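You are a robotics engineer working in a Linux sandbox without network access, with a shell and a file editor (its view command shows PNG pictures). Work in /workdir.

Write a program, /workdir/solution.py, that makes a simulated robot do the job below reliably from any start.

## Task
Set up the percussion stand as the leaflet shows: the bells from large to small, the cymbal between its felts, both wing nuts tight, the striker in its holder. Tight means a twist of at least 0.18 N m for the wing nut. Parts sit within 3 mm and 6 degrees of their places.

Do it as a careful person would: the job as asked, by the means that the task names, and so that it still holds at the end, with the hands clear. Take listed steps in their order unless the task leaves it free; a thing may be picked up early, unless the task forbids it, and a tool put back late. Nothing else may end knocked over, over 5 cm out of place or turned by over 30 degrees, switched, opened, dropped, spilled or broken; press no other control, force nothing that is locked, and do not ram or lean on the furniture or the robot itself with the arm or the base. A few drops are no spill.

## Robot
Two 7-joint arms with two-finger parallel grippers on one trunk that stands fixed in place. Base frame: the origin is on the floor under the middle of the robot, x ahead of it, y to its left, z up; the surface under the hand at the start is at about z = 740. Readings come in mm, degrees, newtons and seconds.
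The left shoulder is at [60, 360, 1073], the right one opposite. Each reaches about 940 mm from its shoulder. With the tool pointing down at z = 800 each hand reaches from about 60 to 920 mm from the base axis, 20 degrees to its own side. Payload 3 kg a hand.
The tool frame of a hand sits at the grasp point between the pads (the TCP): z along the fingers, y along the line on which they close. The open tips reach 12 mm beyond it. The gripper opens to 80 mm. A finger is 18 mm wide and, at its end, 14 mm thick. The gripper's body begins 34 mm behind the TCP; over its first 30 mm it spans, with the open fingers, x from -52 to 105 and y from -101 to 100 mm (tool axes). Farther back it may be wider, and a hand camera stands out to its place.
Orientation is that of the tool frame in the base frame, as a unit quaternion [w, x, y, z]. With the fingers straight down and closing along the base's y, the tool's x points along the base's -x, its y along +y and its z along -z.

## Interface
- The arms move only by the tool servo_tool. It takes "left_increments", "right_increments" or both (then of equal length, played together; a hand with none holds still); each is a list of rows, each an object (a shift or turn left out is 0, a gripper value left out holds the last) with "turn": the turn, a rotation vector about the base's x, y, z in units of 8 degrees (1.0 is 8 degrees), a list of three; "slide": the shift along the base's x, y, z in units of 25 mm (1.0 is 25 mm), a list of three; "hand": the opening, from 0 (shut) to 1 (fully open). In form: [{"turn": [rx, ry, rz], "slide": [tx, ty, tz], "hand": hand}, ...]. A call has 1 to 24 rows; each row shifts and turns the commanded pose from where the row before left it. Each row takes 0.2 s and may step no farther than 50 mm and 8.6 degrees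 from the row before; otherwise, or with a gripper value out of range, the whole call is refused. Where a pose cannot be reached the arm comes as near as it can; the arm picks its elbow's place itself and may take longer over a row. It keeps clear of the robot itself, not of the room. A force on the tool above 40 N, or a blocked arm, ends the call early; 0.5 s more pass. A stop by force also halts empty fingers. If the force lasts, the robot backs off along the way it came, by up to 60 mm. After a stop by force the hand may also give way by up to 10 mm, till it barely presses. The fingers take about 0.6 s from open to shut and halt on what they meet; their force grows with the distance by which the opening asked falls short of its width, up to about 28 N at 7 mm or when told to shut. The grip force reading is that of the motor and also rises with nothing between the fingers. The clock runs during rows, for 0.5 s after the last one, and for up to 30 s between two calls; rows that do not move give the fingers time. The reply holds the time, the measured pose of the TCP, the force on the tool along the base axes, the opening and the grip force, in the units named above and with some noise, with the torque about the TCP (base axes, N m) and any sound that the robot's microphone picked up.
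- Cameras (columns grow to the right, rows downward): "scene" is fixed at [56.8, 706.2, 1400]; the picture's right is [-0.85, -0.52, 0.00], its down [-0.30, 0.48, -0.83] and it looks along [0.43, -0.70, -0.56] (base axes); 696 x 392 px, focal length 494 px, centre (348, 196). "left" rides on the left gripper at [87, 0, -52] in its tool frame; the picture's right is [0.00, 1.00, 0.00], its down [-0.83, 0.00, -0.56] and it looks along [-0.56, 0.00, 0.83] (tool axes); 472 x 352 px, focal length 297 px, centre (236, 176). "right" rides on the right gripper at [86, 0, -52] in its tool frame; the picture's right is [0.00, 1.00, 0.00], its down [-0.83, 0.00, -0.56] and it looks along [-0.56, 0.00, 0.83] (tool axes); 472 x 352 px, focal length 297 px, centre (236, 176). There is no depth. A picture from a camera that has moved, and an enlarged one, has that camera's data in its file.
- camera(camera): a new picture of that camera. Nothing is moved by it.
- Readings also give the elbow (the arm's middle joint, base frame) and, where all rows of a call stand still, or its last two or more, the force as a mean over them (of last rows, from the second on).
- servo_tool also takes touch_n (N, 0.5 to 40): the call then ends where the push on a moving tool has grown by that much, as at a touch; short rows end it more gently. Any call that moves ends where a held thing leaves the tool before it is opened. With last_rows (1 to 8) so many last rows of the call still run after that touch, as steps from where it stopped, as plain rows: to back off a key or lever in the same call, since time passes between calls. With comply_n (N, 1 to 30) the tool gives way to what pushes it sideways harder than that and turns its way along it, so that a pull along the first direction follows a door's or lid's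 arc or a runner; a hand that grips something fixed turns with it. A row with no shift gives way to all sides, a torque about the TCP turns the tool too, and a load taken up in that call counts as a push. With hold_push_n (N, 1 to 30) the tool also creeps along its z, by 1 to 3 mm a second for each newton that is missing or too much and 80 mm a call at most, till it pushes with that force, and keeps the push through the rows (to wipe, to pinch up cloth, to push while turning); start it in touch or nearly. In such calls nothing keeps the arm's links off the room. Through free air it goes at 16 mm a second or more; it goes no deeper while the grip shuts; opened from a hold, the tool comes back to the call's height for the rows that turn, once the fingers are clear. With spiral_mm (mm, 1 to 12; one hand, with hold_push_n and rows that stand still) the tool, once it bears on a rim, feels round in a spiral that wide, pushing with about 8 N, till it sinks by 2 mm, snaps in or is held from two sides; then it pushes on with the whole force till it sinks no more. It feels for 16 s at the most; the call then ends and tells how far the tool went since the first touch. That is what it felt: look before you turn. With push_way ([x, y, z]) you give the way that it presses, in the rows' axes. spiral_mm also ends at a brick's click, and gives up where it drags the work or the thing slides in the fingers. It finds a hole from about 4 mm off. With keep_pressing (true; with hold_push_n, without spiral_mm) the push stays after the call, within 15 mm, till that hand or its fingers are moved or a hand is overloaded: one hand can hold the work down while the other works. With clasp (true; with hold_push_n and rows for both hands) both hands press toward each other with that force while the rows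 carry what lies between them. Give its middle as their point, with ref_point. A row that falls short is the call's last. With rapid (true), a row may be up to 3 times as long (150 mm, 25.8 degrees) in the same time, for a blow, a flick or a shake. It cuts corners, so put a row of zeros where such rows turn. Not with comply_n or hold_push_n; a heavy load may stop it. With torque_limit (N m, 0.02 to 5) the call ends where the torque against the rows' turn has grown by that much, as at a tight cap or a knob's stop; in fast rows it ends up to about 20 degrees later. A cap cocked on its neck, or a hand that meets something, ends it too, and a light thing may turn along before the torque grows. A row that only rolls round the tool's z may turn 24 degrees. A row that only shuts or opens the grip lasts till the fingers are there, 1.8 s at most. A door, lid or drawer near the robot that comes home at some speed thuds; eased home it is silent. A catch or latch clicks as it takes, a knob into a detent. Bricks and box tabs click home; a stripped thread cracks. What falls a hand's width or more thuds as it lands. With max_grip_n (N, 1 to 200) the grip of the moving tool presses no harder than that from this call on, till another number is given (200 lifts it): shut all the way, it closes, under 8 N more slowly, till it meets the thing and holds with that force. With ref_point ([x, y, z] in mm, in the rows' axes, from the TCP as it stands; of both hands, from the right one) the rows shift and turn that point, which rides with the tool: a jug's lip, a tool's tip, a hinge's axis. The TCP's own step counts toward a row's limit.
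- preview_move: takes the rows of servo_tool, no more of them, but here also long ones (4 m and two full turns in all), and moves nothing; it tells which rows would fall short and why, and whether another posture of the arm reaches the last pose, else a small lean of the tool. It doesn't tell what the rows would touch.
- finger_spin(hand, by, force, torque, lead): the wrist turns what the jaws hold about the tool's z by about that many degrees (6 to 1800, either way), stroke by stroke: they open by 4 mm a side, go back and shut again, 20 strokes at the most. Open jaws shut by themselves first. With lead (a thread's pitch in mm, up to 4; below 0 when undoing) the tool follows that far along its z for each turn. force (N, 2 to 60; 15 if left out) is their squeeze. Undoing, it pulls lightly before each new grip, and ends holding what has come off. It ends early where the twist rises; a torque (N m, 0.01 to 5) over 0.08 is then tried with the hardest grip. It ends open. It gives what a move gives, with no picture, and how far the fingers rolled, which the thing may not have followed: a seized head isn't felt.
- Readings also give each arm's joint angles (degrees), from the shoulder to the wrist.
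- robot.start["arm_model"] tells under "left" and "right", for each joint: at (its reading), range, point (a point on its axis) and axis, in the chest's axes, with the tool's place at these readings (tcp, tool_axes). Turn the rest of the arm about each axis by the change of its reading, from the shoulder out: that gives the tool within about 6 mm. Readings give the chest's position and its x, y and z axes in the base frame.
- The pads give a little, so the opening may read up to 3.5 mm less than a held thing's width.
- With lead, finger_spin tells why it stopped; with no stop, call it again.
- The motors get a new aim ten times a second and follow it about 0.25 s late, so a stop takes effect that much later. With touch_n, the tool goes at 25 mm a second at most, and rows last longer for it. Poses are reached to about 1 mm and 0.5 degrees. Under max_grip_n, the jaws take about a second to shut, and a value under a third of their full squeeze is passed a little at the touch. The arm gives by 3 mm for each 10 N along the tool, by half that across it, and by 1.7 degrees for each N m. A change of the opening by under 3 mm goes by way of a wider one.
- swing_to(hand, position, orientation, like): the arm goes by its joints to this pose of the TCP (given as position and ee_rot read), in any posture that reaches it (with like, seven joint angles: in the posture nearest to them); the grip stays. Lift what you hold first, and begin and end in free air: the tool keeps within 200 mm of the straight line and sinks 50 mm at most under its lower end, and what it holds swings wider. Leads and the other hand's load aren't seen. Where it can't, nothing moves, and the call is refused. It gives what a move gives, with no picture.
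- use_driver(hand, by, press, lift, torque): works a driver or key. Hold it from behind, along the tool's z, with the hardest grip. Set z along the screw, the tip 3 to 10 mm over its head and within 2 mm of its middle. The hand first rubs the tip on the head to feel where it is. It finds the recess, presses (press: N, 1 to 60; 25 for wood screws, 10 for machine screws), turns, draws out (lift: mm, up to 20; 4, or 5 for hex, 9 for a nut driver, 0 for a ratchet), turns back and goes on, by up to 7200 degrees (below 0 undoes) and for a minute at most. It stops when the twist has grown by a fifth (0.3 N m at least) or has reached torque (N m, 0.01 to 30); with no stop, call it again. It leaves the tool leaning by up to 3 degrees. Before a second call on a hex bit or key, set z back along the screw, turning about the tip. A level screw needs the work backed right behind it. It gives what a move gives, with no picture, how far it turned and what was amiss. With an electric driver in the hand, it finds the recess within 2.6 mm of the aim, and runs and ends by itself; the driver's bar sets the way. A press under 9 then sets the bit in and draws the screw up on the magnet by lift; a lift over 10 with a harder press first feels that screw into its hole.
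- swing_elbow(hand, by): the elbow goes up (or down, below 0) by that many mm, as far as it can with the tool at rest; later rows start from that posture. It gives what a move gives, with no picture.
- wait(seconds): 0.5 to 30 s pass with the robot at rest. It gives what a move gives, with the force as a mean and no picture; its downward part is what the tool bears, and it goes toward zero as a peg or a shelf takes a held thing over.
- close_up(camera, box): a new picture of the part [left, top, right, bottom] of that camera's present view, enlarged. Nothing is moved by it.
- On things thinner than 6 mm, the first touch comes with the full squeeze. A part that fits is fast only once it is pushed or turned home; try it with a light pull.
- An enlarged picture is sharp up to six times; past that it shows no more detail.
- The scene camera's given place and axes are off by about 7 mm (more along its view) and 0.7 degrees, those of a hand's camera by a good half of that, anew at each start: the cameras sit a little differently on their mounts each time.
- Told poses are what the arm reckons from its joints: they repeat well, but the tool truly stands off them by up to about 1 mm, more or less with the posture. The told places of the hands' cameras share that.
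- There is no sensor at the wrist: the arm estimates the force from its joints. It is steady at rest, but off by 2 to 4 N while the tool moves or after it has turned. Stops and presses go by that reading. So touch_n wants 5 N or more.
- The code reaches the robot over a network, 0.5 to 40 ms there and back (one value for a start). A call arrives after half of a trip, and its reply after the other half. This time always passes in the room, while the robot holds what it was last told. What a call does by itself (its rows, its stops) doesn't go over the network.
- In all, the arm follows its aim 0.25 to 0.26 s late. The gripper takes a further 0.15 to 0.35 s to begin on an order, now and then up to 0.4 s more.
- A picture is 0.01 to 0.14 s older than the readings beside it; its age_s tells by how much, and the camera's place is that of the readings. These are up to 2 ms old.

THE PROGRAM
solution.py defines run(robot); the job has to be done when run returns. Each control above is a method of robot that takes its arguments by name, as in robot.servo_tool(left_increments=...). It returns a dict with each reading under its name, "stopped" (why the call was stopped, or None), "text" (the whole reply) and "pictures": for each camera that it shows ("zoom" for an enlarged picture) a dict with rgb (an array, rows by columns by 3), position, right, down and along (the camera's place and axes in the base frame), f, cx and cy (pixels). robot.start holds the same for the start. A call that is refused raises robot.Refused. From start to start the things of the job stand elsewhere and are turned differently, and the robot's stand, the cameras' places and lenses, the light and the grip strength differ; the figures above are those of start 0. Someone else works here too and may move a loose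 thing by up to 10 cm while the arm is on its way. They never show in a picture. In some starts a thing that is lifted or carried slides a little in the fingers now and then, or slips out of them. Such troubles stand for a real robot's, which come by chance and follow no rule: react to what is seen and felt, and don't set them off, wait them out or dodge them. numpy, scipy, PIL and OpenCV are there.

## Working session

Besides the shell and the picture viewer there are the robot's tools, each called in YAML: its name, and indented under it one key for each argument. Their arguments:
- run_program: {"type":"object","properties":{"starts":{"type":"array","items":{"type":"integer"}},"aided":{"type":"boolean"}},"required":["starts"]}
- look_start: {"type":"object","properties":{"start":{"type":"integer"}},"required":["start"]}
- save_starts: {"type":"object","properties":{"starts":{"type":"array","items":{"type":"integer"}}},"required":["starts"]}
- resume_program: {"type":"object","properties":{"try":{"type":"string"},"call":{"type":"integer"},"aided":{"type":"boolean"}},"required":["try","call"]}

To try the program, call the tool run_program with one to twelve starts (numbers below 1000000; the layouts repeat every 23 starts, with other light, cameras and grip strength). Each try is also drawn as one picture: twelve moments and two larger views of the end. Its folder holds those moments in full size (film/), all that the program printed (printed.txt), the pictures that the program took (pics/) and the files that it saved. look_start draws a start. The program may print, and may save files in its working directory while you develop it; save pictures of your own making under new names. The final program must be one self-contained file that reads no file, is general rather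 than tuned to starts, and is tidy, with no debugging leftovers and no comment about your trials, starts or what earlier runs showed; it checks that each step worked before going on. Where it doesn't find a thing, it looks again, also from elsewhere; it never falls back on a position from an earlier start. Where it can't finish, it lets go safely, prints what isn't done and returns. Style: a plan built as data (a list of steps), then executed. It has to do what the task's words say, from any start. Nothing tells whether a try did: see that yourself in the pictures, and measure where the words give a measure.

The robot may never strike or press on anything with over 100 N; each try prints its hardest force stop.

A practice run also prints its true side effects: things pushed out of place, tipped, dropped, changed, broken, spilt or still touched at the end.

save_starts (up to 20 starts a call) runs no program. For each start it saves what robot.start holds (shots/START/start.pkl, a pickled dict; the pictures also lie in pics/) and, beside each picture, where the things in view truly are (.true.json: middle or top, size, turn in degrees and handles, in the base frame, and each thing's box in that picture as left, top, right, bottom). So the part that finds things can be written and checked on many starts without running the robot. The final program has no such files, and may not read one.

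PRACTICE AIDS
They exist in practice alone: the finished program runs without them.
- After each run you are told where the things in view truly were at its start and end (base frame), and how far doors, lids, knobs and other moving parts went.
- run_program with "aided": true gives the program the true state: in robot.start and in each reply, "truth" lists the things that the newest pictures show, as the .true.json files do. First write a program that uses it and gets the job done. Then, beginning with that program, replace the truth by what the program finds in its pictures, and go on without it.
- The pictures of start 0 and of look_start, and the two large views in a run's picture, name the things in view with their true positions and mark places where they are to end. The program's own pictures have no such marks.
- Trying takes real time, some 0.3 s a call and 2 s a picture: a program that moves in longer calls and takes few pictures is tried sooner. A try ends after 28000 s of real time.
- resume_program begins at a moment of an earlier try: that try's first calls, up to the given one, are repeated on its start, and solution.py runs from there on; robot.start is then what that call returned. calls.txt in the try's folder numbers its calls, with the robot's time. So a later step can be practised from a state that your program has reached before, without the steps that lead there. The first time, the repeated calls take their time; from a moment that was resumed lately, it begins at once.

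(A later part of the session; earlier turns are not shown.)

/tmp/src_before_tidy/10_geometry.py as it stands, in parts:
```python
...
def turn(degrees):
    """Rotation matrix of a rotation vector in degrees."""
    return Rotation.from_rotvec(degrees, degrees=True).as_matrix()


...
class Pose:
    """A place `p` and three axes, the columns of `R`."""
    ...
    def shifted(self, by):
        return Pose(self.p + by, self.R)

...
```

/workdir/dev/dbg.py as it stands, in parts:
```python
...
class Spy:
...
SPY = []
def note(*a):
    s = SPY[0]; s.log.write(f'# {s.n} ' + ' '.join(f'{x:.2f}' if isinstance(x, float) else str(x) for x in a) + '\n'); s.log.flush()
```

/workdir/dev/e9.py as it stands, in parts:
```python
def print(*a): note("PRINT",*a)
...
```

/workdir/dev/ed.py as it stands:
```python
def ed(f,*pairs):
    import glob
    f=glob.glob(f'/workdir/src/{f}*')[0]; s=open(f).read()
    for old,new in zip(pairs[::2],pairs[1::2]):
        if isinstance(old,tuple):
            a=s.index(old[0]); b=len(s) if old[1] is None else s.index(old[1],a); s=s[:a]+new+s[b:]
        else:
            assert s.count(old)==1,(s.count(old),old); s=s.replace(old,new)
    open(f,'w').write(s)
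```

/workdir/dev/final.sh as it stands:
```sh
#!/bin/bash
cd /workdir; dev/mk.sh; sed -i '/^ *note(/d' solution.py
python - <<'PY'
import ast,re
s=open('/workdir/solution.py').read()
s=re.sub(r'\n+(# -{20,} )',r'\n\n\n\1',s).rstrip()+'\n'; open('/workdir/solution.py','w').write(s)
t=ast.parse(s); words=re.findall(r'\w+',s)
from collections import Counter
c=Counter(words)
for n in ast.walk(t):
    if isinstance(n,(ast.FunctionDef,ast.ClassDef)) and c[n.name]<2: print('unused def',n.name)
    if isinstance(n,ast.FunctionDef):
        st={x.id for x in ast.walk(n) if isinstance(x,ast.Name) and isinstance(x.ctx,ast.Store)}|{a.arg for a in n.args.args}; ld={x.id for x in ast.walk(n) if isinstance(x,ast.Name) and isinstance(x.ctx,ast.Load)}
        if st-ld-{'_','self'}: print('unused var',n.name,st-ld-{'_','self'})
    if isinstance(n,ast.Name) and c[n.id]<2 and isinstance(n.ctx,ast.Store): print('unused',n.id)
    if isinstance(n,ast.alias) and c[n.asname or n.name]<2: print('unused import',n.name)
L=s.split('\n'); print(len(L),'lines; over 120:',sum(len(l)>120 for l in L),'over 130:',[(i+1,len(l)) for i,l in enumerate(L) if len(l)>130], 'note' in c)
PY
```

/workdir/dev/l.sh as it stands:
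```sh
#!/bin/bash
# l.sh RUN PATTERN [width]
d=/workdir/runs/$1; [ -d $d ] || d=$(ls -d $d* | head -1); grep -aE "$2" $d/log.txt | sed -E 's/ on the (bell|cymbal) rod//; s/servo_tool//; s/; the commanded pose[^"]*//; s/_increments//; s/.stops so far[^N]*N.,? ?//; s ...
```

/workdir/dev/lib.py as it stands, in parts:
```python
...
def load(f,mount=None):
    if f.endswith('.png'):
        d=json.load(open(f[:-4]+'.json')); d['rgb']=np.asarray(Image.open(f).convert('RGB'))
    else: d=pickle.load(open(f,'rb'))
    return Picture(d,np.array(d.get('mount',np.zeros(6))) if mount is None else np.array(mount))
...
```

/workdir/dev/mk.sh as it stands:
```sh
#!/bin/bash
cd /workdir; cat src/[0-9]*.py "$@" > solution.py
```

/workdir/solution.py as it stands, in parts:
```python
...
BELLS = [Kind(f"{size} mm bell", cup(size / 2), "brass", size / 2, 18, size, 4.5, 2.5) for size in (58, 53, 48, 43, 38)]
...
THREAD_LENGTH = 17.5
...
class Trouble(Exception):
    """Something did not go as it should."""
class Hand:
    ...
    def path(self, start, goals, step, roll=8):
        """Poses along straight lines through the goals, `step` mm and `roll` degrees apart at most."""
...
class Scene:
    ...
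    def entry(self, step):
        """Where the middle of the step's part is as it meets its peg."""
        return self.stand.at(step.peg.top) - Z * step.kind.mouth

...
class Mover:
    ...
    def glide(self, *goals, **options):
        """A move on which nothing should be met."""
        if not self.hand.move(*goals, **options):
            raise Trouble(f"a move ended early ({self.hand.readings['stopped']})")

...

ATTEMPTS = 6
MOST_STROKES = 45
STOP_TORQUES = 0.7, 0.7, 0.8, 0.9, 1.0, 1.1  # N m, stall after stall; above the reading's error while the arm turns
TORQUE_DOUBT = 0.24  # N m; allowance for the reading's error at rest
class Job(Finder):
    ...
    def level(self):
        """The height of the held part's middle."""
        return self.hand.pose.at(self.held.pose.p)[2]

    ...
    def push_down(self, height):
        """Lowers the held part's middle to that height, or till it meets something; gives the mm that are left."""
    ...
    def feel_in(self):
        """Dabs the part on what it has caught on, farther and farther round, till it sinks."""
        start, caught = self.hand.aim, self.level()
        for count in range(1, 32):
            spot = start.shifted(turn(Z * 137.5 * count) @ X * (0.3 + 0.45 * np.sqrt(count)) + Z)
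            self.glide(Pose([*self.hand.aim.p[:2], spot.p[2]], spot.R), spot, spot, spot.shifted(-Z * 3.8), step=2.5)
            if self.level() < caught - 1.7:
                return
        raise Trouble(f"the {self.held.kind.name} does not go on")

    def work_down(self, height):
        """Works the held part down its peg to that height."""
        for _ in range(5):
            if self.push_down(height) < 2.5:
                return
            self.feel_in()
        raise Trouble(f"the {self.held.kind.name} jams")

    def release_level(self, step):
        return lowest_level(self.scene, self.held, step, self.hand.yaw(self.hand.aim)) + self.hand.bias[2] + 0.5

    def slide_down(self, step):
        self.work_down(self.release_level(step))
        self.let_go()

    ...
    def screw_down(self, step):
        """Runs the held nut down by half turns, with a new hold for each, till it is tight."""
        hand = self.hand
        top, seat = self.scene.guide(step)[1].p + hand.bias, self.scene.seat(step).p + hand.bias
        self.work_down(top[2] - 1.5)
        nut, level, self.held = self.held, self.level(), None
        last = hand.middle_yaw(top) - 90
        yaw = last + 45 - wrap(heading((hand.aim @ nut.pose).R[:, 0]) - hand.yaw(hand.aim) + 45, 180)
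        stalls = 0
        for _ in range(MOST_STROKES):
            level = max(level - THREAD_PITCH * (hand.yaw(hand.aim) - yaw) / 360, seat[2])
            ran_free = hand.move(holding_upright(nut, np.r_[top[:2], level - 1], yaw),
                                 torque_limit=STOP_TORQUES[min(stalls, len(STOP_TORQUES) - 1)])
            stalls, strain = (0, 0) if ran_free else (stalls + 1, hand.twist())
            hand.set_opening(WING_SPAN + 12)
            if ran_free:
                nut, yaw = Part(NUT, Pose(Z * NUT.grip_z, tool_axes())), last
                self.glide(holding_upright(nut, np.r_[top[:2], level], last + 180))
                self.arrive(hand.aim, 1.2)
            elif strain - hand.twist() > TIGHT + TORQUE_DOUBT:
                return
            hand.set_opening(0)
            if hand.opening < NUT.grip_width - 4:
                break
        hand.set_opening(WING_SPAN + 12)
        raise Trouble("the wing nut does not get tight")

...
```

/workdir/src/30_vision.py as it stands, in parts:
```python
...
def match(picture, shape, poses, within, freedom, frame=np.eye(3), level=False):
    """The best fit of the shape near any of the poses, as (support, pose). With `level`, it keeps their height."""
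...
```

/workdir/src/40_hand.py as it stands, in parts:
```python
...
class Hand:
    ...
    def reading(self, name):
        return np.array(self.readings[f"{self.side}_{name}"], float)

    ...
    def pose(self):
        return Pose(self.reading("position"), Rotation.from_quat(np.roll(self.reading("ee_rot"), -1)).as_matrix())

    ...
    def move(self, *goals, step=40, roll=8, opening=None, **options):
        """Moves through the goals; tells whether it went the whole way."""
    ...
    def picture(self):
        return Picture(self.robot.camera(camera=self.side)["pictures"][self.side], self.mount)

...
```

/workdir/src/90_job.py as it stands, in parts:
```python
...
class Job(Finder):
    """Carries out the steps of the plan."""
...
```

run_program:
  starts: [50,60,61,64,66,68]

```text
start 50: the program ran to its end; ended at 1548 s after 1018 calls; force stops 0; side effects: none; picture: runs/027_start50/film.png
truly, at the start (base frame, mm): bell spacer middle [715.0, 297.0, 758.0], turned -70.0 degrees; cup bell middle [529.0, 349.0, 757.0], turned 1.0 degrees; bell spacer middle [366.0, 103.0, 758.0], turned -155.0 degrees; cup bell middle [420.0, 245.0, 757.0], turned 90.0 degrees; bell spacer middle [466.0, 184.0, 758.0], turned 97.0 degrees; cup bell middle [610.0, 335.0, 757.0], turned 90.0 degrees; bell spacer middle [351.0, -103.0, 750.0], turned 169.0 degrees; cup bell middle [420.0, 335.0, 757.0], turned 90.0 degrees; bell spacer middle [450.0, -79.0, 758.0], turned -103.0 degrees; cup bell middle [510.0, 255.0, 757.0], turned 90.0 degrees; seat washer middle [490.0, -120.0, 754.0], turned 90.0 degrees; cymbal sleeve middle [669.0, 6.0, 760.0], turned 16.0 degrees; cymbal felt middle [415.0, -125.0, 754.0], turned 90.0 degrees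; china cymbal middle [610.0, -152.0, 760.0], turned 90.0 degrees; cymbal felt middle [415.0, -190.0, 754.0], turned 90.0 degrees; bell striker middle [664.0, 267.0, 820.0], turned 90.0 degrees
truly, at the end (base frame, mm): bell spacer middle [590.0, 145.0, 795.0], turned 27.0 degrees; cup bell middle [590.0, 145.0, 776.0], turned -82.0 degrees; bell spacer middle [589.0, 145.0, 817.0], turned -153.0 degrees; cup bell middle [590.0, 146.0, 798.0], turned 102.0 degrees; bell spacer middle [589.0, 144.0, 773.0], turned 31.0 degrees; cup bell middle [589.0, 145.0, 821.0], turned -4.0 degrees; cup bell middle [590.0, 144.0, 843.0], turned 10.0 degrees; bell spacer middle [590.0, 145.0, 840.0], turned -85.0 degrees; cup bell middle [590.0, 144.0, 866.0], turned 78.0 degrees; cymbal sleeve middle [588.0, 20.0, 824.0], turned 38.0 degrees; china cymbal middle [588.0, 20.0, 814.0], turned 96.0 degrees; cymbal felt middle [588.0, 20.0, 831.0], turned 84.0 degrees; bell striker middle [589.0, 202.0, 830.0], turned 80.0 degrees; wing nut middle [588.0, 20.0, 848.0], turned -112.0 degrees; wing nut middle [589.0, 145.0, 886.0], turned -11.0 degrees; band t-shirt middle [496.0, 519.0, 771.0], its own corners (two of the hem, then the upper outer ends) [[596.0, 465.0, 746.0], [495.0, 576.0, 745.0], [497.0, 565.0, 762.0], [532.0, 438.0, 745.0]], the middle of its top edge [426.0, 545.0, 751.0], 21% lying open
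Setback: the 58 mm bell is no longer where it was.
Setback: the 43 mm bell does not go on.
Setback: the 43 mm bell does not go on.
The stand is set up.

start 60: the program ran to its end; ended at 1316 s after 927 calls; force stops 0; side effects: none; picture: runs/027_start60/film.png
truly, at the start (base frame, mm): bell spacer middle [506.0, -13.0, 750.0], turned -136.0 degrees; cup bell middle [654.0, 349.0, 757.0], turned -160.0 degrees; bell spacer middle [670.0, 196.0, 758.0], turned 96.0 degrees; cup bell middle [570.0, 245.0, 757.0], turned 90.0 degrees; bell spacer middle [622.0, -182.0, 758.0], turned 89.0 degrees; cup bell middle [760.0, 335.0, 757.0], turned 90.0 degrees; bell spacer middle [520.0, 37.0, 758.0], turned 101.0 degrees; cup bell middle [551.0, 325.0, 757.0], turned 48.0 degrees; bell spacer middle [506.0, 76.0, 750.0], turned -140.0 degrees; cup bell middle [660.0, 255.0, 757.0], turned 90.0 degrees; seat washer middle [640.0, -120.0, 754.0], turned 90.0 degrees; cymbal sleeve middle [574.0, 40.0, 760.0], turned -44.0 degrees; cymbal felt middle [565.0, -125.0, 754.0], turned 90.0 degrees; china cymbal middle [760.0, -152.0, 760.0], turned 90.0 degrees; cymbal felt middle [565.0, -190.0, 754.0], turned 90.0 degrees; bell striker middle [814.0, 267.0, 820.0], turned 90.0 degrees
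truly, at the end (base frame, mm): bell spacer middle [741.0, 145.0, 840.0], turned -134.0 degrees; cup bell middle [742.0, 144.0, 776.0], turned 103.0 degrees; cup bell middle [741.0, 145.0, 798.0], turned 92.0 degrees; cup bell middle [742.0, 144.0, 821.0], turned -12.0 degrees; bell spacer middle [741.0, 144.0, 817.0], turned 96.0 degrees; cup bell middle [742.0, 145.0, 843.0], turned -20.0 degrees; cup bell middle [742.0, 144.0, 866.0], turned 75.0 degrees; cymbal sleeve middle [740.0, 20.0, 824.0], turned -53.0 degrees; china cymbal middle [740.0, 19.0, 814.0], turned 109.0 degrees; cymbal felt middle [741.0, 19.0, 832.0], turned 110.0 degrees; bell striker middle [744.0, 200.0, 830.0], turned 95.0 degrees; wing nut middle [740.0, 20.0, 849.0], turned 111.0 degrees; wing nut middle [741.0, 145.0, 886.0], turned -32.0 degrees; band t-shirt middle [646.0, 519.0, 771.0], its own corners (two of the hem, then the upper outer ends) [[746.0, 465.0, 746.0], [645.0, 576.0, 745.0], [647.0, 565.0, 762.0], [682.0, 438.0, 745.0]], the middle of its top edge [576.0, 545.0, 751.0], 21% lying open; shirt basket middle [650.0, 530.0, 770.0], turned -90.0 degrees
Setback: the spacer is no longer where it was.
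Setback: a move ended early (stopped in row 9 (left hand): the held thing left the tool; the commanded pose is now the measured one).
Setback: a move ended early (stopped in row 15 (left hand): the held thing left the tool; the commanded pose is now the measured one).
The stand is set up.

start 61: the program ran to its end; ended at 1318 s after 890 calls; force stops 0; side effects: none; picture: runs/027_start61/film.png
truly, at the start (base frame, mm): bell spacer middle [384.0, 225.0, 758.0], turned 127.0 degrees; cup bell middle [515.0, 385.0, 757.0], turned 90.0 degrees; bell spacer middle [462.0, 4.0, 758.0], turned -92.0 degrees; cup bell middle [420.0, 295.0, 757.0], turned 90.0 degrees; bell spacer middle [486.0, 259.0, 758.0], turned 35.0 degrees; cup bell middle [610.0, 385.0, 757.0], turned 90.0 degrees; bell spacer middle [457.0, -132.0, 758.0], turned 138.0 degrees; cup bell middle [420.0, 385.0, 757.0], turned 90.0 degrees; bell spacer middle [420.0, 238.0, 758.0], turned -18.0 degrees; cup bell middle [500.0, 313.0, 757.0], turned -95.0 degrees; seat washer middle [490.0, -70.0, 754.0], turned 90.0 degrees; cymbal sleeve middle [512.0, -123.0, 760.0], turned 9.0 degrees; cymbal felt middle [415.0, -75.0, 754.0], turned 90.0 degrees; china cymbal middle [610.0, -102.0, 760.0], turned 90.0 degrees; cymbal felt middle [415.0, -140.0, 754.0], turned 90.0 degrees; bell striker middle [664.0, 317.0, 820.0], turned 90.0 degrees
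truly, at the end (base frame, mm): bell spacer middle [591.0, 196.0, 817.0], turned 120.0 degrees; cup bell middle [591.0, 196.0, 776.0], turned 3.0 degrees; bell spacer middle [592.0, 196.0, 840.0], turned -43.0 degrees; cup bell middle [591.0, 196.0, 799.0], turned 77.0 degrees; bell spacer middle [592.0, 196.0, 773.0], turned 94.0 degrees; cup bell middle [592.0, 196.0, 821.0], turned -10.0 degrees; cup bell middle [591.0, 196.0, 843.0], turned 11.0 degrees; bell spacer middle [591.0, 196.0, 795.0], turned -95.0 degrees; cup bell middle [592.0, 196.0, 866.0], turned -111.0 degrees; seat washer middle [591.0, 71.0, 810.0], turned 82.0 degrees; china cymbal middle [591.0, 71.0, 814.0], turned 92.0 degrees; cymbal felt middle [591.0, 71.0, 831.0], turned 81.0 degrees; bell striker middle [594.0, 254.0, 830.0], turned 90.0 degrees; wing nut middle [591.0, 71.0, 848.0], turned 157.0 degrees; wing nut middle [591.0, 196.0, 886.0], turned 149.0 degrees; band t-shirt middle [496.0, 570.0, 771.0], its own corners (two of the hem, then the upper outer ends) [[596.0, 516.0, 746.0], [495.0, 626.0, 745.0], [497.0, 615.0, 762.0], [531.0, 488.0, 745.0]], the middle of its top edge [426.0, 595.0, 751.0], 21% lying open
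Setback: the fingers missed the felt.
The stand is set up.

start 64: the program ran to its end; ended at 1340 s after 915 calls; force stops 0; side effects: none; picture: runs/027_start64/film.png
truly, at the start (base frame, mm): bell spacer middle [307.0, 118.0, 750.0], turned 17.0 degrees; cup bell middle [465.0, 285.0, 757.0], turned 90.0 degrees; bell spacer middle [422.0, -87.0, 758.0], turned -178.0 degrees; cup bell middle [357.0, 189.0, 757.0], turned -72.0 degrees; bell spacer middle [316.0, -176.0, 758.0], turned -37.0 degrees; cup bell middle [560.0, 285.0, 757.0], turned 90.0 degrees; bell spacer middle [408.0, 126.0, 758.0], turned -136.0 degrees; cup bell middle [370.0, 285.0, 757.0], turned 90.0 degrees; bell spacer middle [472.0, 25.0, 758.0], turned -72.0 degrees; cup bell middle [460.0, 205.0, 757.0], turned 90.0 degrees; seat washer middle [440.0, -170.0, 754.0], turned 90.0 degrees; cymbal sleeve middle [343.0, -54.0, 760.0], turned -121.0 degrees; cymbal felt middle [365.0, -175.0, 754.0], turned 90.0 degrees; china cymbal middle [560.0, -202.0, 760.0], turned 90.0 degrees; cymbal felt middle [347.0, -242.0, 754.0], turned -137.0 degrees; bell striker middle [614.0, 217.0, 820.0], turned 90.0 degrees
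truly, at the end (base frame, mm): bell spacer middle [541.0, 96.0, 840.0], turned 14.0 degrees; cup bell middle [541.0, 96.0, 776.0], turned 48.0 degrees; bell spacer middle [541.0, 96.0, 817.0], turned -174.0 degrees; cup bell middle [541.0, 96.0, 798.0], turned -75.0 degrees; cup bell middle [541.0, 96.0, 821.0], turned -5.0 degrees; bell spacer middle [541.0, 96.0, 795.0], turned -132.0 degrees; cup bell middle [542.0, 96.0, 843.0], turned 45.0 degrees; bell spacer middle [542.0, 96.0, 773.0], turned -54.0 degrees; cup bell middle [542.0, 96.0, 866.0], turned 80.0 degrees; cymbal sleeve middle [541.0, -29.0, 824.0], turned -128.0 degrees; china cymbal middle [540.0, -29.0, 814.0], turned 73.0 degrees; cymbal felt middle [541.0, -28.0, 831.0], turned -154.0 degrees; bell striker middle [544.0, 154.0, 830.0], turned 80.0 degrees; wing nut middle [541.0, -29.0, 848.0], turned -131.0 degrees; wing nut middle [541.0, 96.0, 886.0], turned -28.0 degrees; band t-shirt middle [446.0, 470.0, 771.0], its own corners (two of the hem, then the upper outer ends) [[546.0, 416.0, 746.0], [445.0, 526.0, 745.0], [447.0, 515.0, 762.0], [481.0, 388.0, 745.0]], the middle of its top edge [376.0, 495.0, 751.0], 21% lying open
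Setback: the 58 mm bell does not go on.
The stand is set up.

start 66: the program ran to its end; ended at 1410 s after 974 calls; force stops 0; side effects: none; picture: runs/027_start66/film.png
truly, at the start (base frame, mm): bell spacer middle [510.0, -25.0, 758.0], turned 65.0 degrees; cup bell middle [565.0, 285.0, 757.0], turned 90.0 degrees; bell spacer middle [548.0, -99.0, 758.0], turned -41.0 degrees; cup bell middle [470.0, 195.0, 757.0], turned 90.0 degrees; bell spacer middle [478.0, 124.0, 758.0], turned 4.0 degrees; cup bell middle [660.0, 285.0, 757.0], turned 90.0 degrees; bell spacer middle [509.0, 9.0, 758.0], turned -172.0 degrees; cup bell middle [470.0, 285.0, 757.0], turned 90.0 degrees; bell spacer middle [425.0, -13.0, 758.0], turned -154.0 degrees; cup bell middle [560.0, 205.0, 757.0], turned 90.0 degrees; seat washer middle [540.0, -170.0, 754.0], turned 90.0 degrees; cymbal sleeve middle [404.0, 116.0, 752.0], turned 17.0 degrees; cymbal felt middle [465.0, -175.0, 754.0], turned 90.0 degrees; china cymbal middle [660.0, -202.0, 760.0], turned 90.0 degrees; cymbal felt middle [465.0, -240.0, 754.0], turned 90.0 degrees; bell striker middle [714.0, 217.0, 820.0], turned 90.0 degrees
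truly, at the end (base frame, mm): cup bell middle [640.0, 96.0, 776.0], turned -4.0 degrees; bell spacer middle [640.0, 96.0, 840.0], turned -42.0 degrees; cup bell middle [640.0, 96.0, 799.0], turned 102.0 degrees; cup bell middle [639.0, 96.0, 821.0], turned -19.0 degrees; cup bell middle [640.0, 96.0, 843.0], turned 87.0 degrees; bell spacer middle [640.0, 95.0, 862.0], turned -147.0 degrees; cup bell middle [640.0, 95.0, 866.0], turned 124.0 degrees; seat washer middle [640.0, -29.0, 810.0], turned 82.0 degrees; cymbal sleeve middle [641.0, -29.0, 824.0], turned 6.0 degrees; china cymbal middle [641.0, -29.0, 814.0], turned 104.0 degrees; cymbal felt middle [641.0, -29.0, 831.0], turned 93.0 degrees; bell striker middle [639.0, 151.0, 830.0], turned 80.0 degrees; wing nut middle [640.0, -29.0, 848.0], turned 16.0 degrees; wing nut middle [640.0, 96.0, 886.0], turned -31.0 degrees; band t-shirt middle [546.0, 470.0, 771.0], its own corners (two of the hem, then the upper outer ends) [[646.0, 416.0, 746.0], [545.0, 526.0, 745.0], [547.0, 515.0, 762.0], [581.0, 388.0, 745.0]], the middle of its top edge [476.0, 495.0, 751.0], 21% lying open; shirt basket middle [550.0, 480.0, 770.0], turned -90.0 degrees
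Setback: the 58 mm bell does not go on.
Setback: the 48 mm bell does not go on.
Setback: the 43 mm bell is no longer where it was.
The stand is set up.

start 68: the program ran to its end; ended at 1628 s after 1175 calls; force stops 0; side effects: none; picture: runs/027_start68/film.png
truly, at the start (base frame, mm): bell spacer middle [477.0, 212.0, 758.0], turned 70.0 degrees; cup bell middle [615.0, 435.0, 757.0], turned 90.0 degrees; bell spacer middle [570.0, 230.0, 758.0], turned -56.0 degrees; cup bell middle [520.0, 345.0, 757.0], turned 90.0 degrees; bell spacer middle [600.0, 52.0, 758.0], turned 27.0 degrees; cup bell middle [710.0, 435.0, 757.0], turned 90.0 degrees; bell spacer middle [540.0, 37.0, 758.0], turned 4.0 degrees; cup bell middle [520.0, 435.0, 757.0], turned 90.0 degrees; bell spacer middle [453.0, -96.0, 750.0], turned -4.0 degrees; cup bell middle [610.0, 355.0, 757.0], turned 90.0 degrees; seat washer middle [590.0, -20.0, 754.0], turned 90.0 degrees; cymbal sleeve middle [482.0, 138.0, 760.0], turned -128.0 degrees; cymbal felt middle [535.0, -9.0, 754.0], turned -170.0 degrees; china cymbal middle [710.0, -52.0, 760.0], turned 90.0 degrees; cymbal felt middle [515.0, -90.0, 754.0], turned 90.0 degrees; bell striker middle [764.0, 367.0, 820.0], turned 90.0 degrees
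truly, at the end (base frame, mm): cup bell middle [690.0, 245.0, 776.0], turned 19.0 degrees; cup bell middle [691.0, 245.0, 799.0], turned 118.0 degrees; cup bell middle [690.0, 244.0, 821.0], turned 7.0 degrees; cup bell middle [690.0, 245.0, 843.0], turned 26.0 degrees; cup bell middle [691.0, 245.0, 866.0], turned 80.0 degrees; china cymbal middle [690.0, 119.0, 814.0], turned 66.0 degrees; cymbal felt middle [689.0, 119.0, 831.0], turned 70.0 degrees; bell striker middle [692.0, 301.0, 830.0], turned 95.0 degrees; wing nut middle [690.0, 120.0, 848.0], turned 1.0 degrees; wing nut middle [690.0, 245.0, 886.0], turned 164.0 degrees; band t-shirt middle [596.0, 620.0, 771.0], its own corners (two of the hem, then the upper outer ends) [[696.0, 566.0, 746.0], [595.0, 676.0, 745.0], [597.0, 665.0, 762.0], [631.0, 538.0, 745.0]], the middle of its top edge [526.0, 645.0, 751.0], 21% lying open; shirt basket middle [600.0, 630.0, 770.0], turned -90.0 degrees
Setback: the striker is no longer where it was.
The stand is set up.
```

```bash
cd /workdir; cat > dev/fs.py <<'EOF'
import glob,re,sys,collections
R=collections.defaultdict(list); N=collections.Counter()
for f in sorted(sum((glob.glob(f'runs/{r}_*/log.txt') for r in sys.argv[1:]),[])):
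    kind=None; n=0; z=None; top=None
    for l in open(f,errors='ignore'):
        m=re.match(r'# (\d+) (\w+) ?(.*)',l)
        if not m: continue
        if m[2]=='feel': n+=1; last=m[3]; continue
        if n: R[kind,'shoulder' if z0-z>10 else 'top'].append(n); n=0
        if m[2]=='STEP': kind=re.sub(r'\d+ mm | on the.*','',m[3]); N[kind]+=1; peg=888 if 'bell rod' in m[3] else 850.7
        if m[2]=='push':
            z=float(re.findall(r'[-\d.]+',m[3])[2]); z0=peg+{'spacer':10,'bell':-6.5,'seat washer':2,'sleeve':12.5,'felt':6,'cymbal':-10,'wing nut':6.5,'striker':0}[kind]
for k in sorted(R): print(k,N[k[0]],sorted(R[k]))
EOF
python dev/fs.py 022 025 026; python - <<'EOF'
import pickle,glob
for s in (8,12,13):
    d=pickle.load(open(sorted(glob.glob(f'runs/026_start{s}/[0-9]*.pkl'))[-1],'rb'))
    t=d['truth']; t=t['things'] if isinstance(t,dict) and 'things' in t else t
    if isinstance(t,dict): t=sum((v['things'] if isinstance(v,dict) else v for v in t.values()),[])
    print([{k:v for k,v in x.items() if k in('name','centre','tilt','size')} for x in t if any(w in x['name'] for w in('striker','stand','holder'))])
EOF
dev/l.sh 026_start13 '^# 11[0-3][0-9] (tip|held|push|inspect|take)' 120;  dev/l.sh 026_start6 '^# 3[0-3][0-9] (guide|held|push|STEP|settle)' 120; ls runs/026_start6/state[23]*
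```

```text
[{'name': 'bell striker', 'centre': [740.0, 100.0, 830.0], 'size': [13.0, 13.0, 135.0], 'tilt': 1}]
[{'name': 'bell striker', 'centre': [588.0, 151.0, 830.0], 'size': [13.0, 13.0, 135.0], 'tilt': 2}]
[{'name': 'bell striker', 'centre': [639.0, 304.0, 830.0], 'size': [13.0, 13.0, 135.0], 'tilt': 2}]
# 1110 take striker left [708.11 365.41 869.85] -0.01 2.68 29
# 1114 tip 0.81 [ 1.82 -0.51  0.01]
# 1114 held striker 0.81 [ 0.81 -0.22 49.92] [-0.77 -0.22 -0.  ] [0.42 0.38] 12.40
# 1119 tip 0.63 [-1.12  0.1   0.  ]
# 1119 held striker 0.63 [ 1.28 -0.17 49.92] [0.48 0.04 0.  ] [-0.12  0.33] 12.40
# 1127 push [638.32 301.83 832.18] 0.59 [-1.7 -0.1  2.1]
# 1132 inspect striker on the holder 0.70 [ 0.12  2.25 -1.21] 0.05 1.96
# 1135 inspect striker on the holder 0.63 [ 1.03  0.6  -3.  ] 0.26 0.80
# 317 held 53 mm bell 0.67 [-0.61 -0.58  4.88] [-0.19 -0.58 -0.  ] [ 0.62 -0.27] 51.30
# 321 guide 53 mm bell 0.62 [592.17 194.62 888.76] [ 0.54 -0.19  0.01]
# 323 held 53 mm bell 0.61 [-0.77  0.11  4.79] [-0.16  0.68 -0.09] [ 0.76 -0.11] 51.30
# 325 settle [-0.16 -0.01 -0.05]
# 326 push [591.91 194.4  864.6 ] 9.85 [0.3 0.1 0.3]
# 327 push [591.81 194.4  864.6 ] 9.85 [-0.1 -0.2 -0.5]
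runs/026_start6/state252.pk
runs/026_start6/state278.pk
runs/026_start6/state399.pkTraceback (most recent call last):
  File "/workdir/dev/fs.py", line 12, in <module>
    z=float(re.findall(r'[-\d.]+',m[3])[2]); z0=peg+{'spacer':10,'bell':-6.5,'seat washer':2,'sleeve':12.5,'felt':6,'cymbal':-10,'wing nut':6.5,'striker':0}[kind]
                                                ^^^
NameError: name 'peg' is not defined
```

```bash
cd /workdir; sed -i "s/if m\[2\]=='push':/if m[2]=='push' and kind:/" dev/fs.py; python dev/fs.py 022 025 026; dev/l.sh 026_start6 '^# 3[23][0-9] feel' 100 | cut -c12- | paste - - -
```

```text
('bell', 'shoulder') 70 [1, 1, 1, 1, 1, 1, 1, 1, 1, 1, 1, 1, 1, 1, 1, 1, 1, 1, 2, 2, 4, 4, 4, 4, 4, 4, 4, 4, 4, 4, 4, 4, 4, 9, 9, 9, 9, 31, 31]
('bell', 'top') 70 [1, 1, 1, 1]
('cymbal', 'shoulder') 13 [1, 2, 2]
('seat washer', 'shoulder') 14 [1]
('sleeve', 'shoulder') 14 [1, 4]
('sleeve', 'top') 14 [25, 31, 31]
('spacer', 'shoulder') 70 [1, 1, 1, 1, 1, 1, 1, 1, 1, 1, 1, 1, 1, 1, 1, 2, 2, 2, 4, 4, 4, 4, 4, 4, 4, 4, 4, 4]
('spacer', 'top') 70 [1]
('striker', 'top') 13 [1, 5, 14, 17, 22, 25, 25, 27, 31]
('wing nut', 'top') 27 [1]
[0.  0.8 0.1] 0.10 [-2.3  0.8  5.6]	[ 0.3 -0.2 -0.1] -0.10 [-3.5  1.3  7.7]	[0.4 0.7 0.1] 0.10 [-4.3 -1.8  6.4]
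[-0.4  0.8  0. ] 0.00 [1.3 1.2 3. ]	[0.8 0.3 0. ] 0.00 [-2.1  1.4  6.1]	[0. 1. 0.] 0.00 [-0.5 -2.3  3.5]
[-0.2 -0.8 -0.2] -0.20 [-1.9  1.2  3.5]	[1.6 0.7 0.2] 0.20 [-2.9  0.2  5.9]	[0.3 0.1 0. ] 0.00 [ 3.4 -1.6  2.5]
[ 1.1 -1.2 -0.2] -0.20 [-1.9  1.8  5.4]	[1.1 0.9 0.1] 0.10 [ 0.  -1.2  3.3]	[ 0.   0.1 -0.1] -0.10 [4.2 1.3 2.3]
```

```bash
cd /workdir; dev/l.sh 026_start6 '^32[67] ' 200; cat > dev/e10.py <<'EOF'

@quiet
def run(robot):
    robot=Spy(robot); SPY.append(robot); job=Job(robot); hand=job.hand=job.left; rng=np.random.default_rng(0)
    P=hand.pose; z0=P.p[2]; sunk=lambda: hand.pose.p[2]<z0-1.4
    def dab(start):
        for count in range(1,13):
            spot=start.shifted(turn(Z*137.5*count)@X*(0.3+0.45*np.sqrt(count))+Z)
            hand.move(Pose([*hand.aim.p[:2],spot.p[2]],spot.R),spot,spot,spot.shifted(-Z*3.8),step=2.5)
            if sunk(): return count
        return 99
    def rub(depth,r,twist=0):
        def f(start):
            for count in range(1,13):
                spot=start.shifted(turn(Z*(20+160*count))@X*r-Z*depth)
                hand.move(Pose(spot.p,turn(Z*twist*(-1)**count)@spot.R),step=0.8)
                if sunk(): return count
            return 99
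        return f
    S=dict(rub=rub(2.8,2.5),wide=rub(2.8,4),light=rub(2.0,3),twist=rub(2.8,2,8),dab=dab); R={k:[] for k in S}; free=0
    for trial in range(12):
        for k,f in S.items():
            for _ in range(8):
                if trial or k!='rub':
                    hand.move(Pose([*hand.aim.p[:2],z0+6],P.R),step=3); hand.aim=hand.pose
                    hand.move(P.shifted([.5,-.1,6]+turn(Z*rng.uniform(0,360))@X*rng.uniform(.5,1.2)),step=3)
                    if hand.move(hand.aim.shifted(-Z*12),step=3,touch_n=7): free+=1; continue
                    hand.move(hand.aim.shifted(-Z*6),step=3,touch_n=7)
                if not sunk(): break
            R[k].append(f(hand.aim)); note('res',k,R[k][-1],hand.pose.p-P.p,hand.reading('ft_force'))
    note('RESULT',R,free); hand.picture()
EOF
dev/mk.sh dev/dbg.py dev/quick.py dev/e10.py
```

```text
326  {left: 10,touch_n: 7} t=428.2 p=[591.2,194.5,869.4] o=51.3 g=41.3 F=[0.3,0.1,0.3] T=[0.13,-0.03,0.09] J=[2,20,14,125,-8,36,7] ["stopped in row 9 (left hand): TOUCH"]
327  {left: 4,touch_n: 7} t=429.3 p=[591.1,194.5,869.4] o=51.3 g=42.3 F=[-0.1,-0.2,-0.5] T=[0.12,-0.01,0.02] J=[2,20,14,125,-8,36,7] ["stopped in row 3 (left hand): TOUCH"]
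```

resume_program:
  try: "026_start6"
  call: 327

```text
start 6: the program ran to its end; ended at 1155 s after 519 calls; force stops 0; side effects: perc bell is still touched; picture: runs/028_start6/film.png
truly, at the start (base frame, mm): bell spacer middle [352.0, 205.0, 750.0], turned -168.0 degrees; cup bell middle [515.0, 385.0, 757.0], turned 90.0 degrees; bell spacer middle [657.0, 345.0, 758.0], turned -120.0 degrees; cup bell middle [420.0, 295.0, 757.0], turned 90.0 degrees; bell spacer middle [440.0, 180.0, 758.0], turned -87.0 degrees; cup bell middle [610.0, 385.0, 757.0], turned 90.0 degrees; bell spacer middle [509.0, -14.0, 758.0], turned -98.0 degrees; cup bell middle [420.0, 385.0, 757.0], turned 90.0 degrees; bell spacer middle [386.0, 125.0, 758.0], turned 102.0 degrees; cup bell middle [510.0, 305.0, 757.0], turned 90.0 degrees; seat washer middle [490.0, -70.0, 754.0], turned 90.0 degrees; cymbal sleeve middle [459.0, 24.0, 760.0], turned 120.0 degrees; cymbal felt middle [401.0, -59.0, 754.0], turned -129.0 degrees; china cymbal middle [610.0, -102.0, 760.0], turned 90.0 degrees; cymbal felt middle [415.0, -140.0, 754.0], turned 90.0 degrees; bell striker middle [664.0, 317.0, 820.0], turned 90.0 degrees
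truly, at the end (base frame, mm): bell spacer middle [352.0, 205.0, 750.0], turned -168.0 degrees; cup bell middle [591.0, 195.0, 776.0], turned 20.0 degrees; bell spacer middle [591.0, 195.0, 795.0], turned 146.0 degrees; cup bell middle [590.0, 195.0, 864.0], turned 57.0 degrees; cup bell middle [610.0, 385.0, 757.0], turned 90.0 degrees; bell spacer middle [509.0, -14.0, 758.0], turned -98.0 degrees; cup bell middle [420.0, 385.0, 757.0], turned 90.0 degrees; bell spacer middle [386.0, 125.0, 758.0], turned 102.0 degrees; cup bell middle [510.0, 305.0, 757.0], turned 90.0 degrees; seat washer middle [490.0, -70.0, 754.0], turned 90.0 degrees; cymbal sleeve middle [459.0, 24.0, 760.0], turned 120.0 degrees; cymbal felt middle [401.0, -59.0, 754.0], turned -129.0 degrees; china cymbal middle [610.0, -102.0, 760.0], turned 90.0 degrees; cymbal felt middle [415.0, -140.0, 754.0], turned 90.0 degrees; bell striker middle [663.0, 317.0, 819.0], turned 89.0 degrees; wing nut middle [384.0, 8.0, 759.0], turned 150.0 degrees
```

```bash
cd /workdir; cp final_v1.py solution.py; dev/l.sh 028 'RESULT|CRASH' 500
```

```text
# 518 RESULT {rub: [1,1,1,1,2,2,3,3,1,1,1,1],wide: [1,1,2,2,2,4,2,4,3,3,1,2],light: [1,3,99,2,1,1,1,12,4,2,1,10],twist: [3,1,3,99,2,9,3,1,2,1,3,3],dab: [8,2,2,5,2,5,99,4,2,4,4,99]} 16
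```

```bash
cd /workdir; cat > /tmp/e.py <<'EOF'
import sys; sys.path.insert(0,'/workdir/dev')
from ed import ed
ed('90',('    def work_down(self, height):','    def release_level'),'''    def rub_in(self):
        """Rubs the part to and fro on what it has caught on; tells whether it sinks."""
        start, caught = self.hand.aim, self.level()
        pressing = start.shifted(-Z * PRESS)
        for count in range(8):
            self.glide(pressing.shifted(turn(Z * 160 * count) @ X * -2.5), step=0.8)
            note("rub", self.hand.pose.p - start.p, self.hand.reading("ft_force"))
            if self.level() < caught - PRESS / 2:
                self.glide(pressing, step=0.8)
                return True
        self.glide(start)
        return False

    def work_down(self, step, height):
        """Works the held part down its peg to that height. A bell may catch on the ledge where the thread ends."""
        for _ in range(5):
            if self.push_down(height) < 2.5:
                return
            on_ledge = step.kind in BELLS and self.level() < self.scene.entry(step)[2] - THREAD_LENGTH / 2
            if not (on_ledge and self.rub_in()):
                self.feel_in()
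        raise Trouble(f"the {step.kind.name} jams")

''','self.work_down(self.release_level(step))','self.work_down(step, self.release_level(step))',
'self.work_down(top[2] - 1.5)','self.work_down(step, top[2] - 1.5)',
'''            self.glide(Pose([*self.hand.aim.p[:2], spot.p[2]], spot.R), spot, spot, spot.shifted(-Z * 3.8), step=2.5)
''','''            lifted = Pose([*self.hand.aim.p[:2], spot.p[2]], spot.R)
            self.glide(lifted, spot, spot, spot.shifted(-Z * (1 + PRESS)), step=2.5)
''','ATTEMPTS = 6\n','ATTEMPTS = 6\nPRESS = 2.8  # how far beyond a touch the arm is aimed for a light press\n')
EOF
python /tmp/e.py; dev/final.sh; grep -n "work_down" solution.py; cp solution.py final_v2.py; md5sum solution.py
```

```text
unused def __matmul__
unused def __str__
1697 lines; over 120: 0 over 130: [] True
1567:    def work_down(self, step, height):
1581:        self.work_down(step, self.release_level(step))
1600:        self.work_down(step, top[2] - 1.5)
90b8d9b92c80bb9ee624e76b00371acf  solution.py
```

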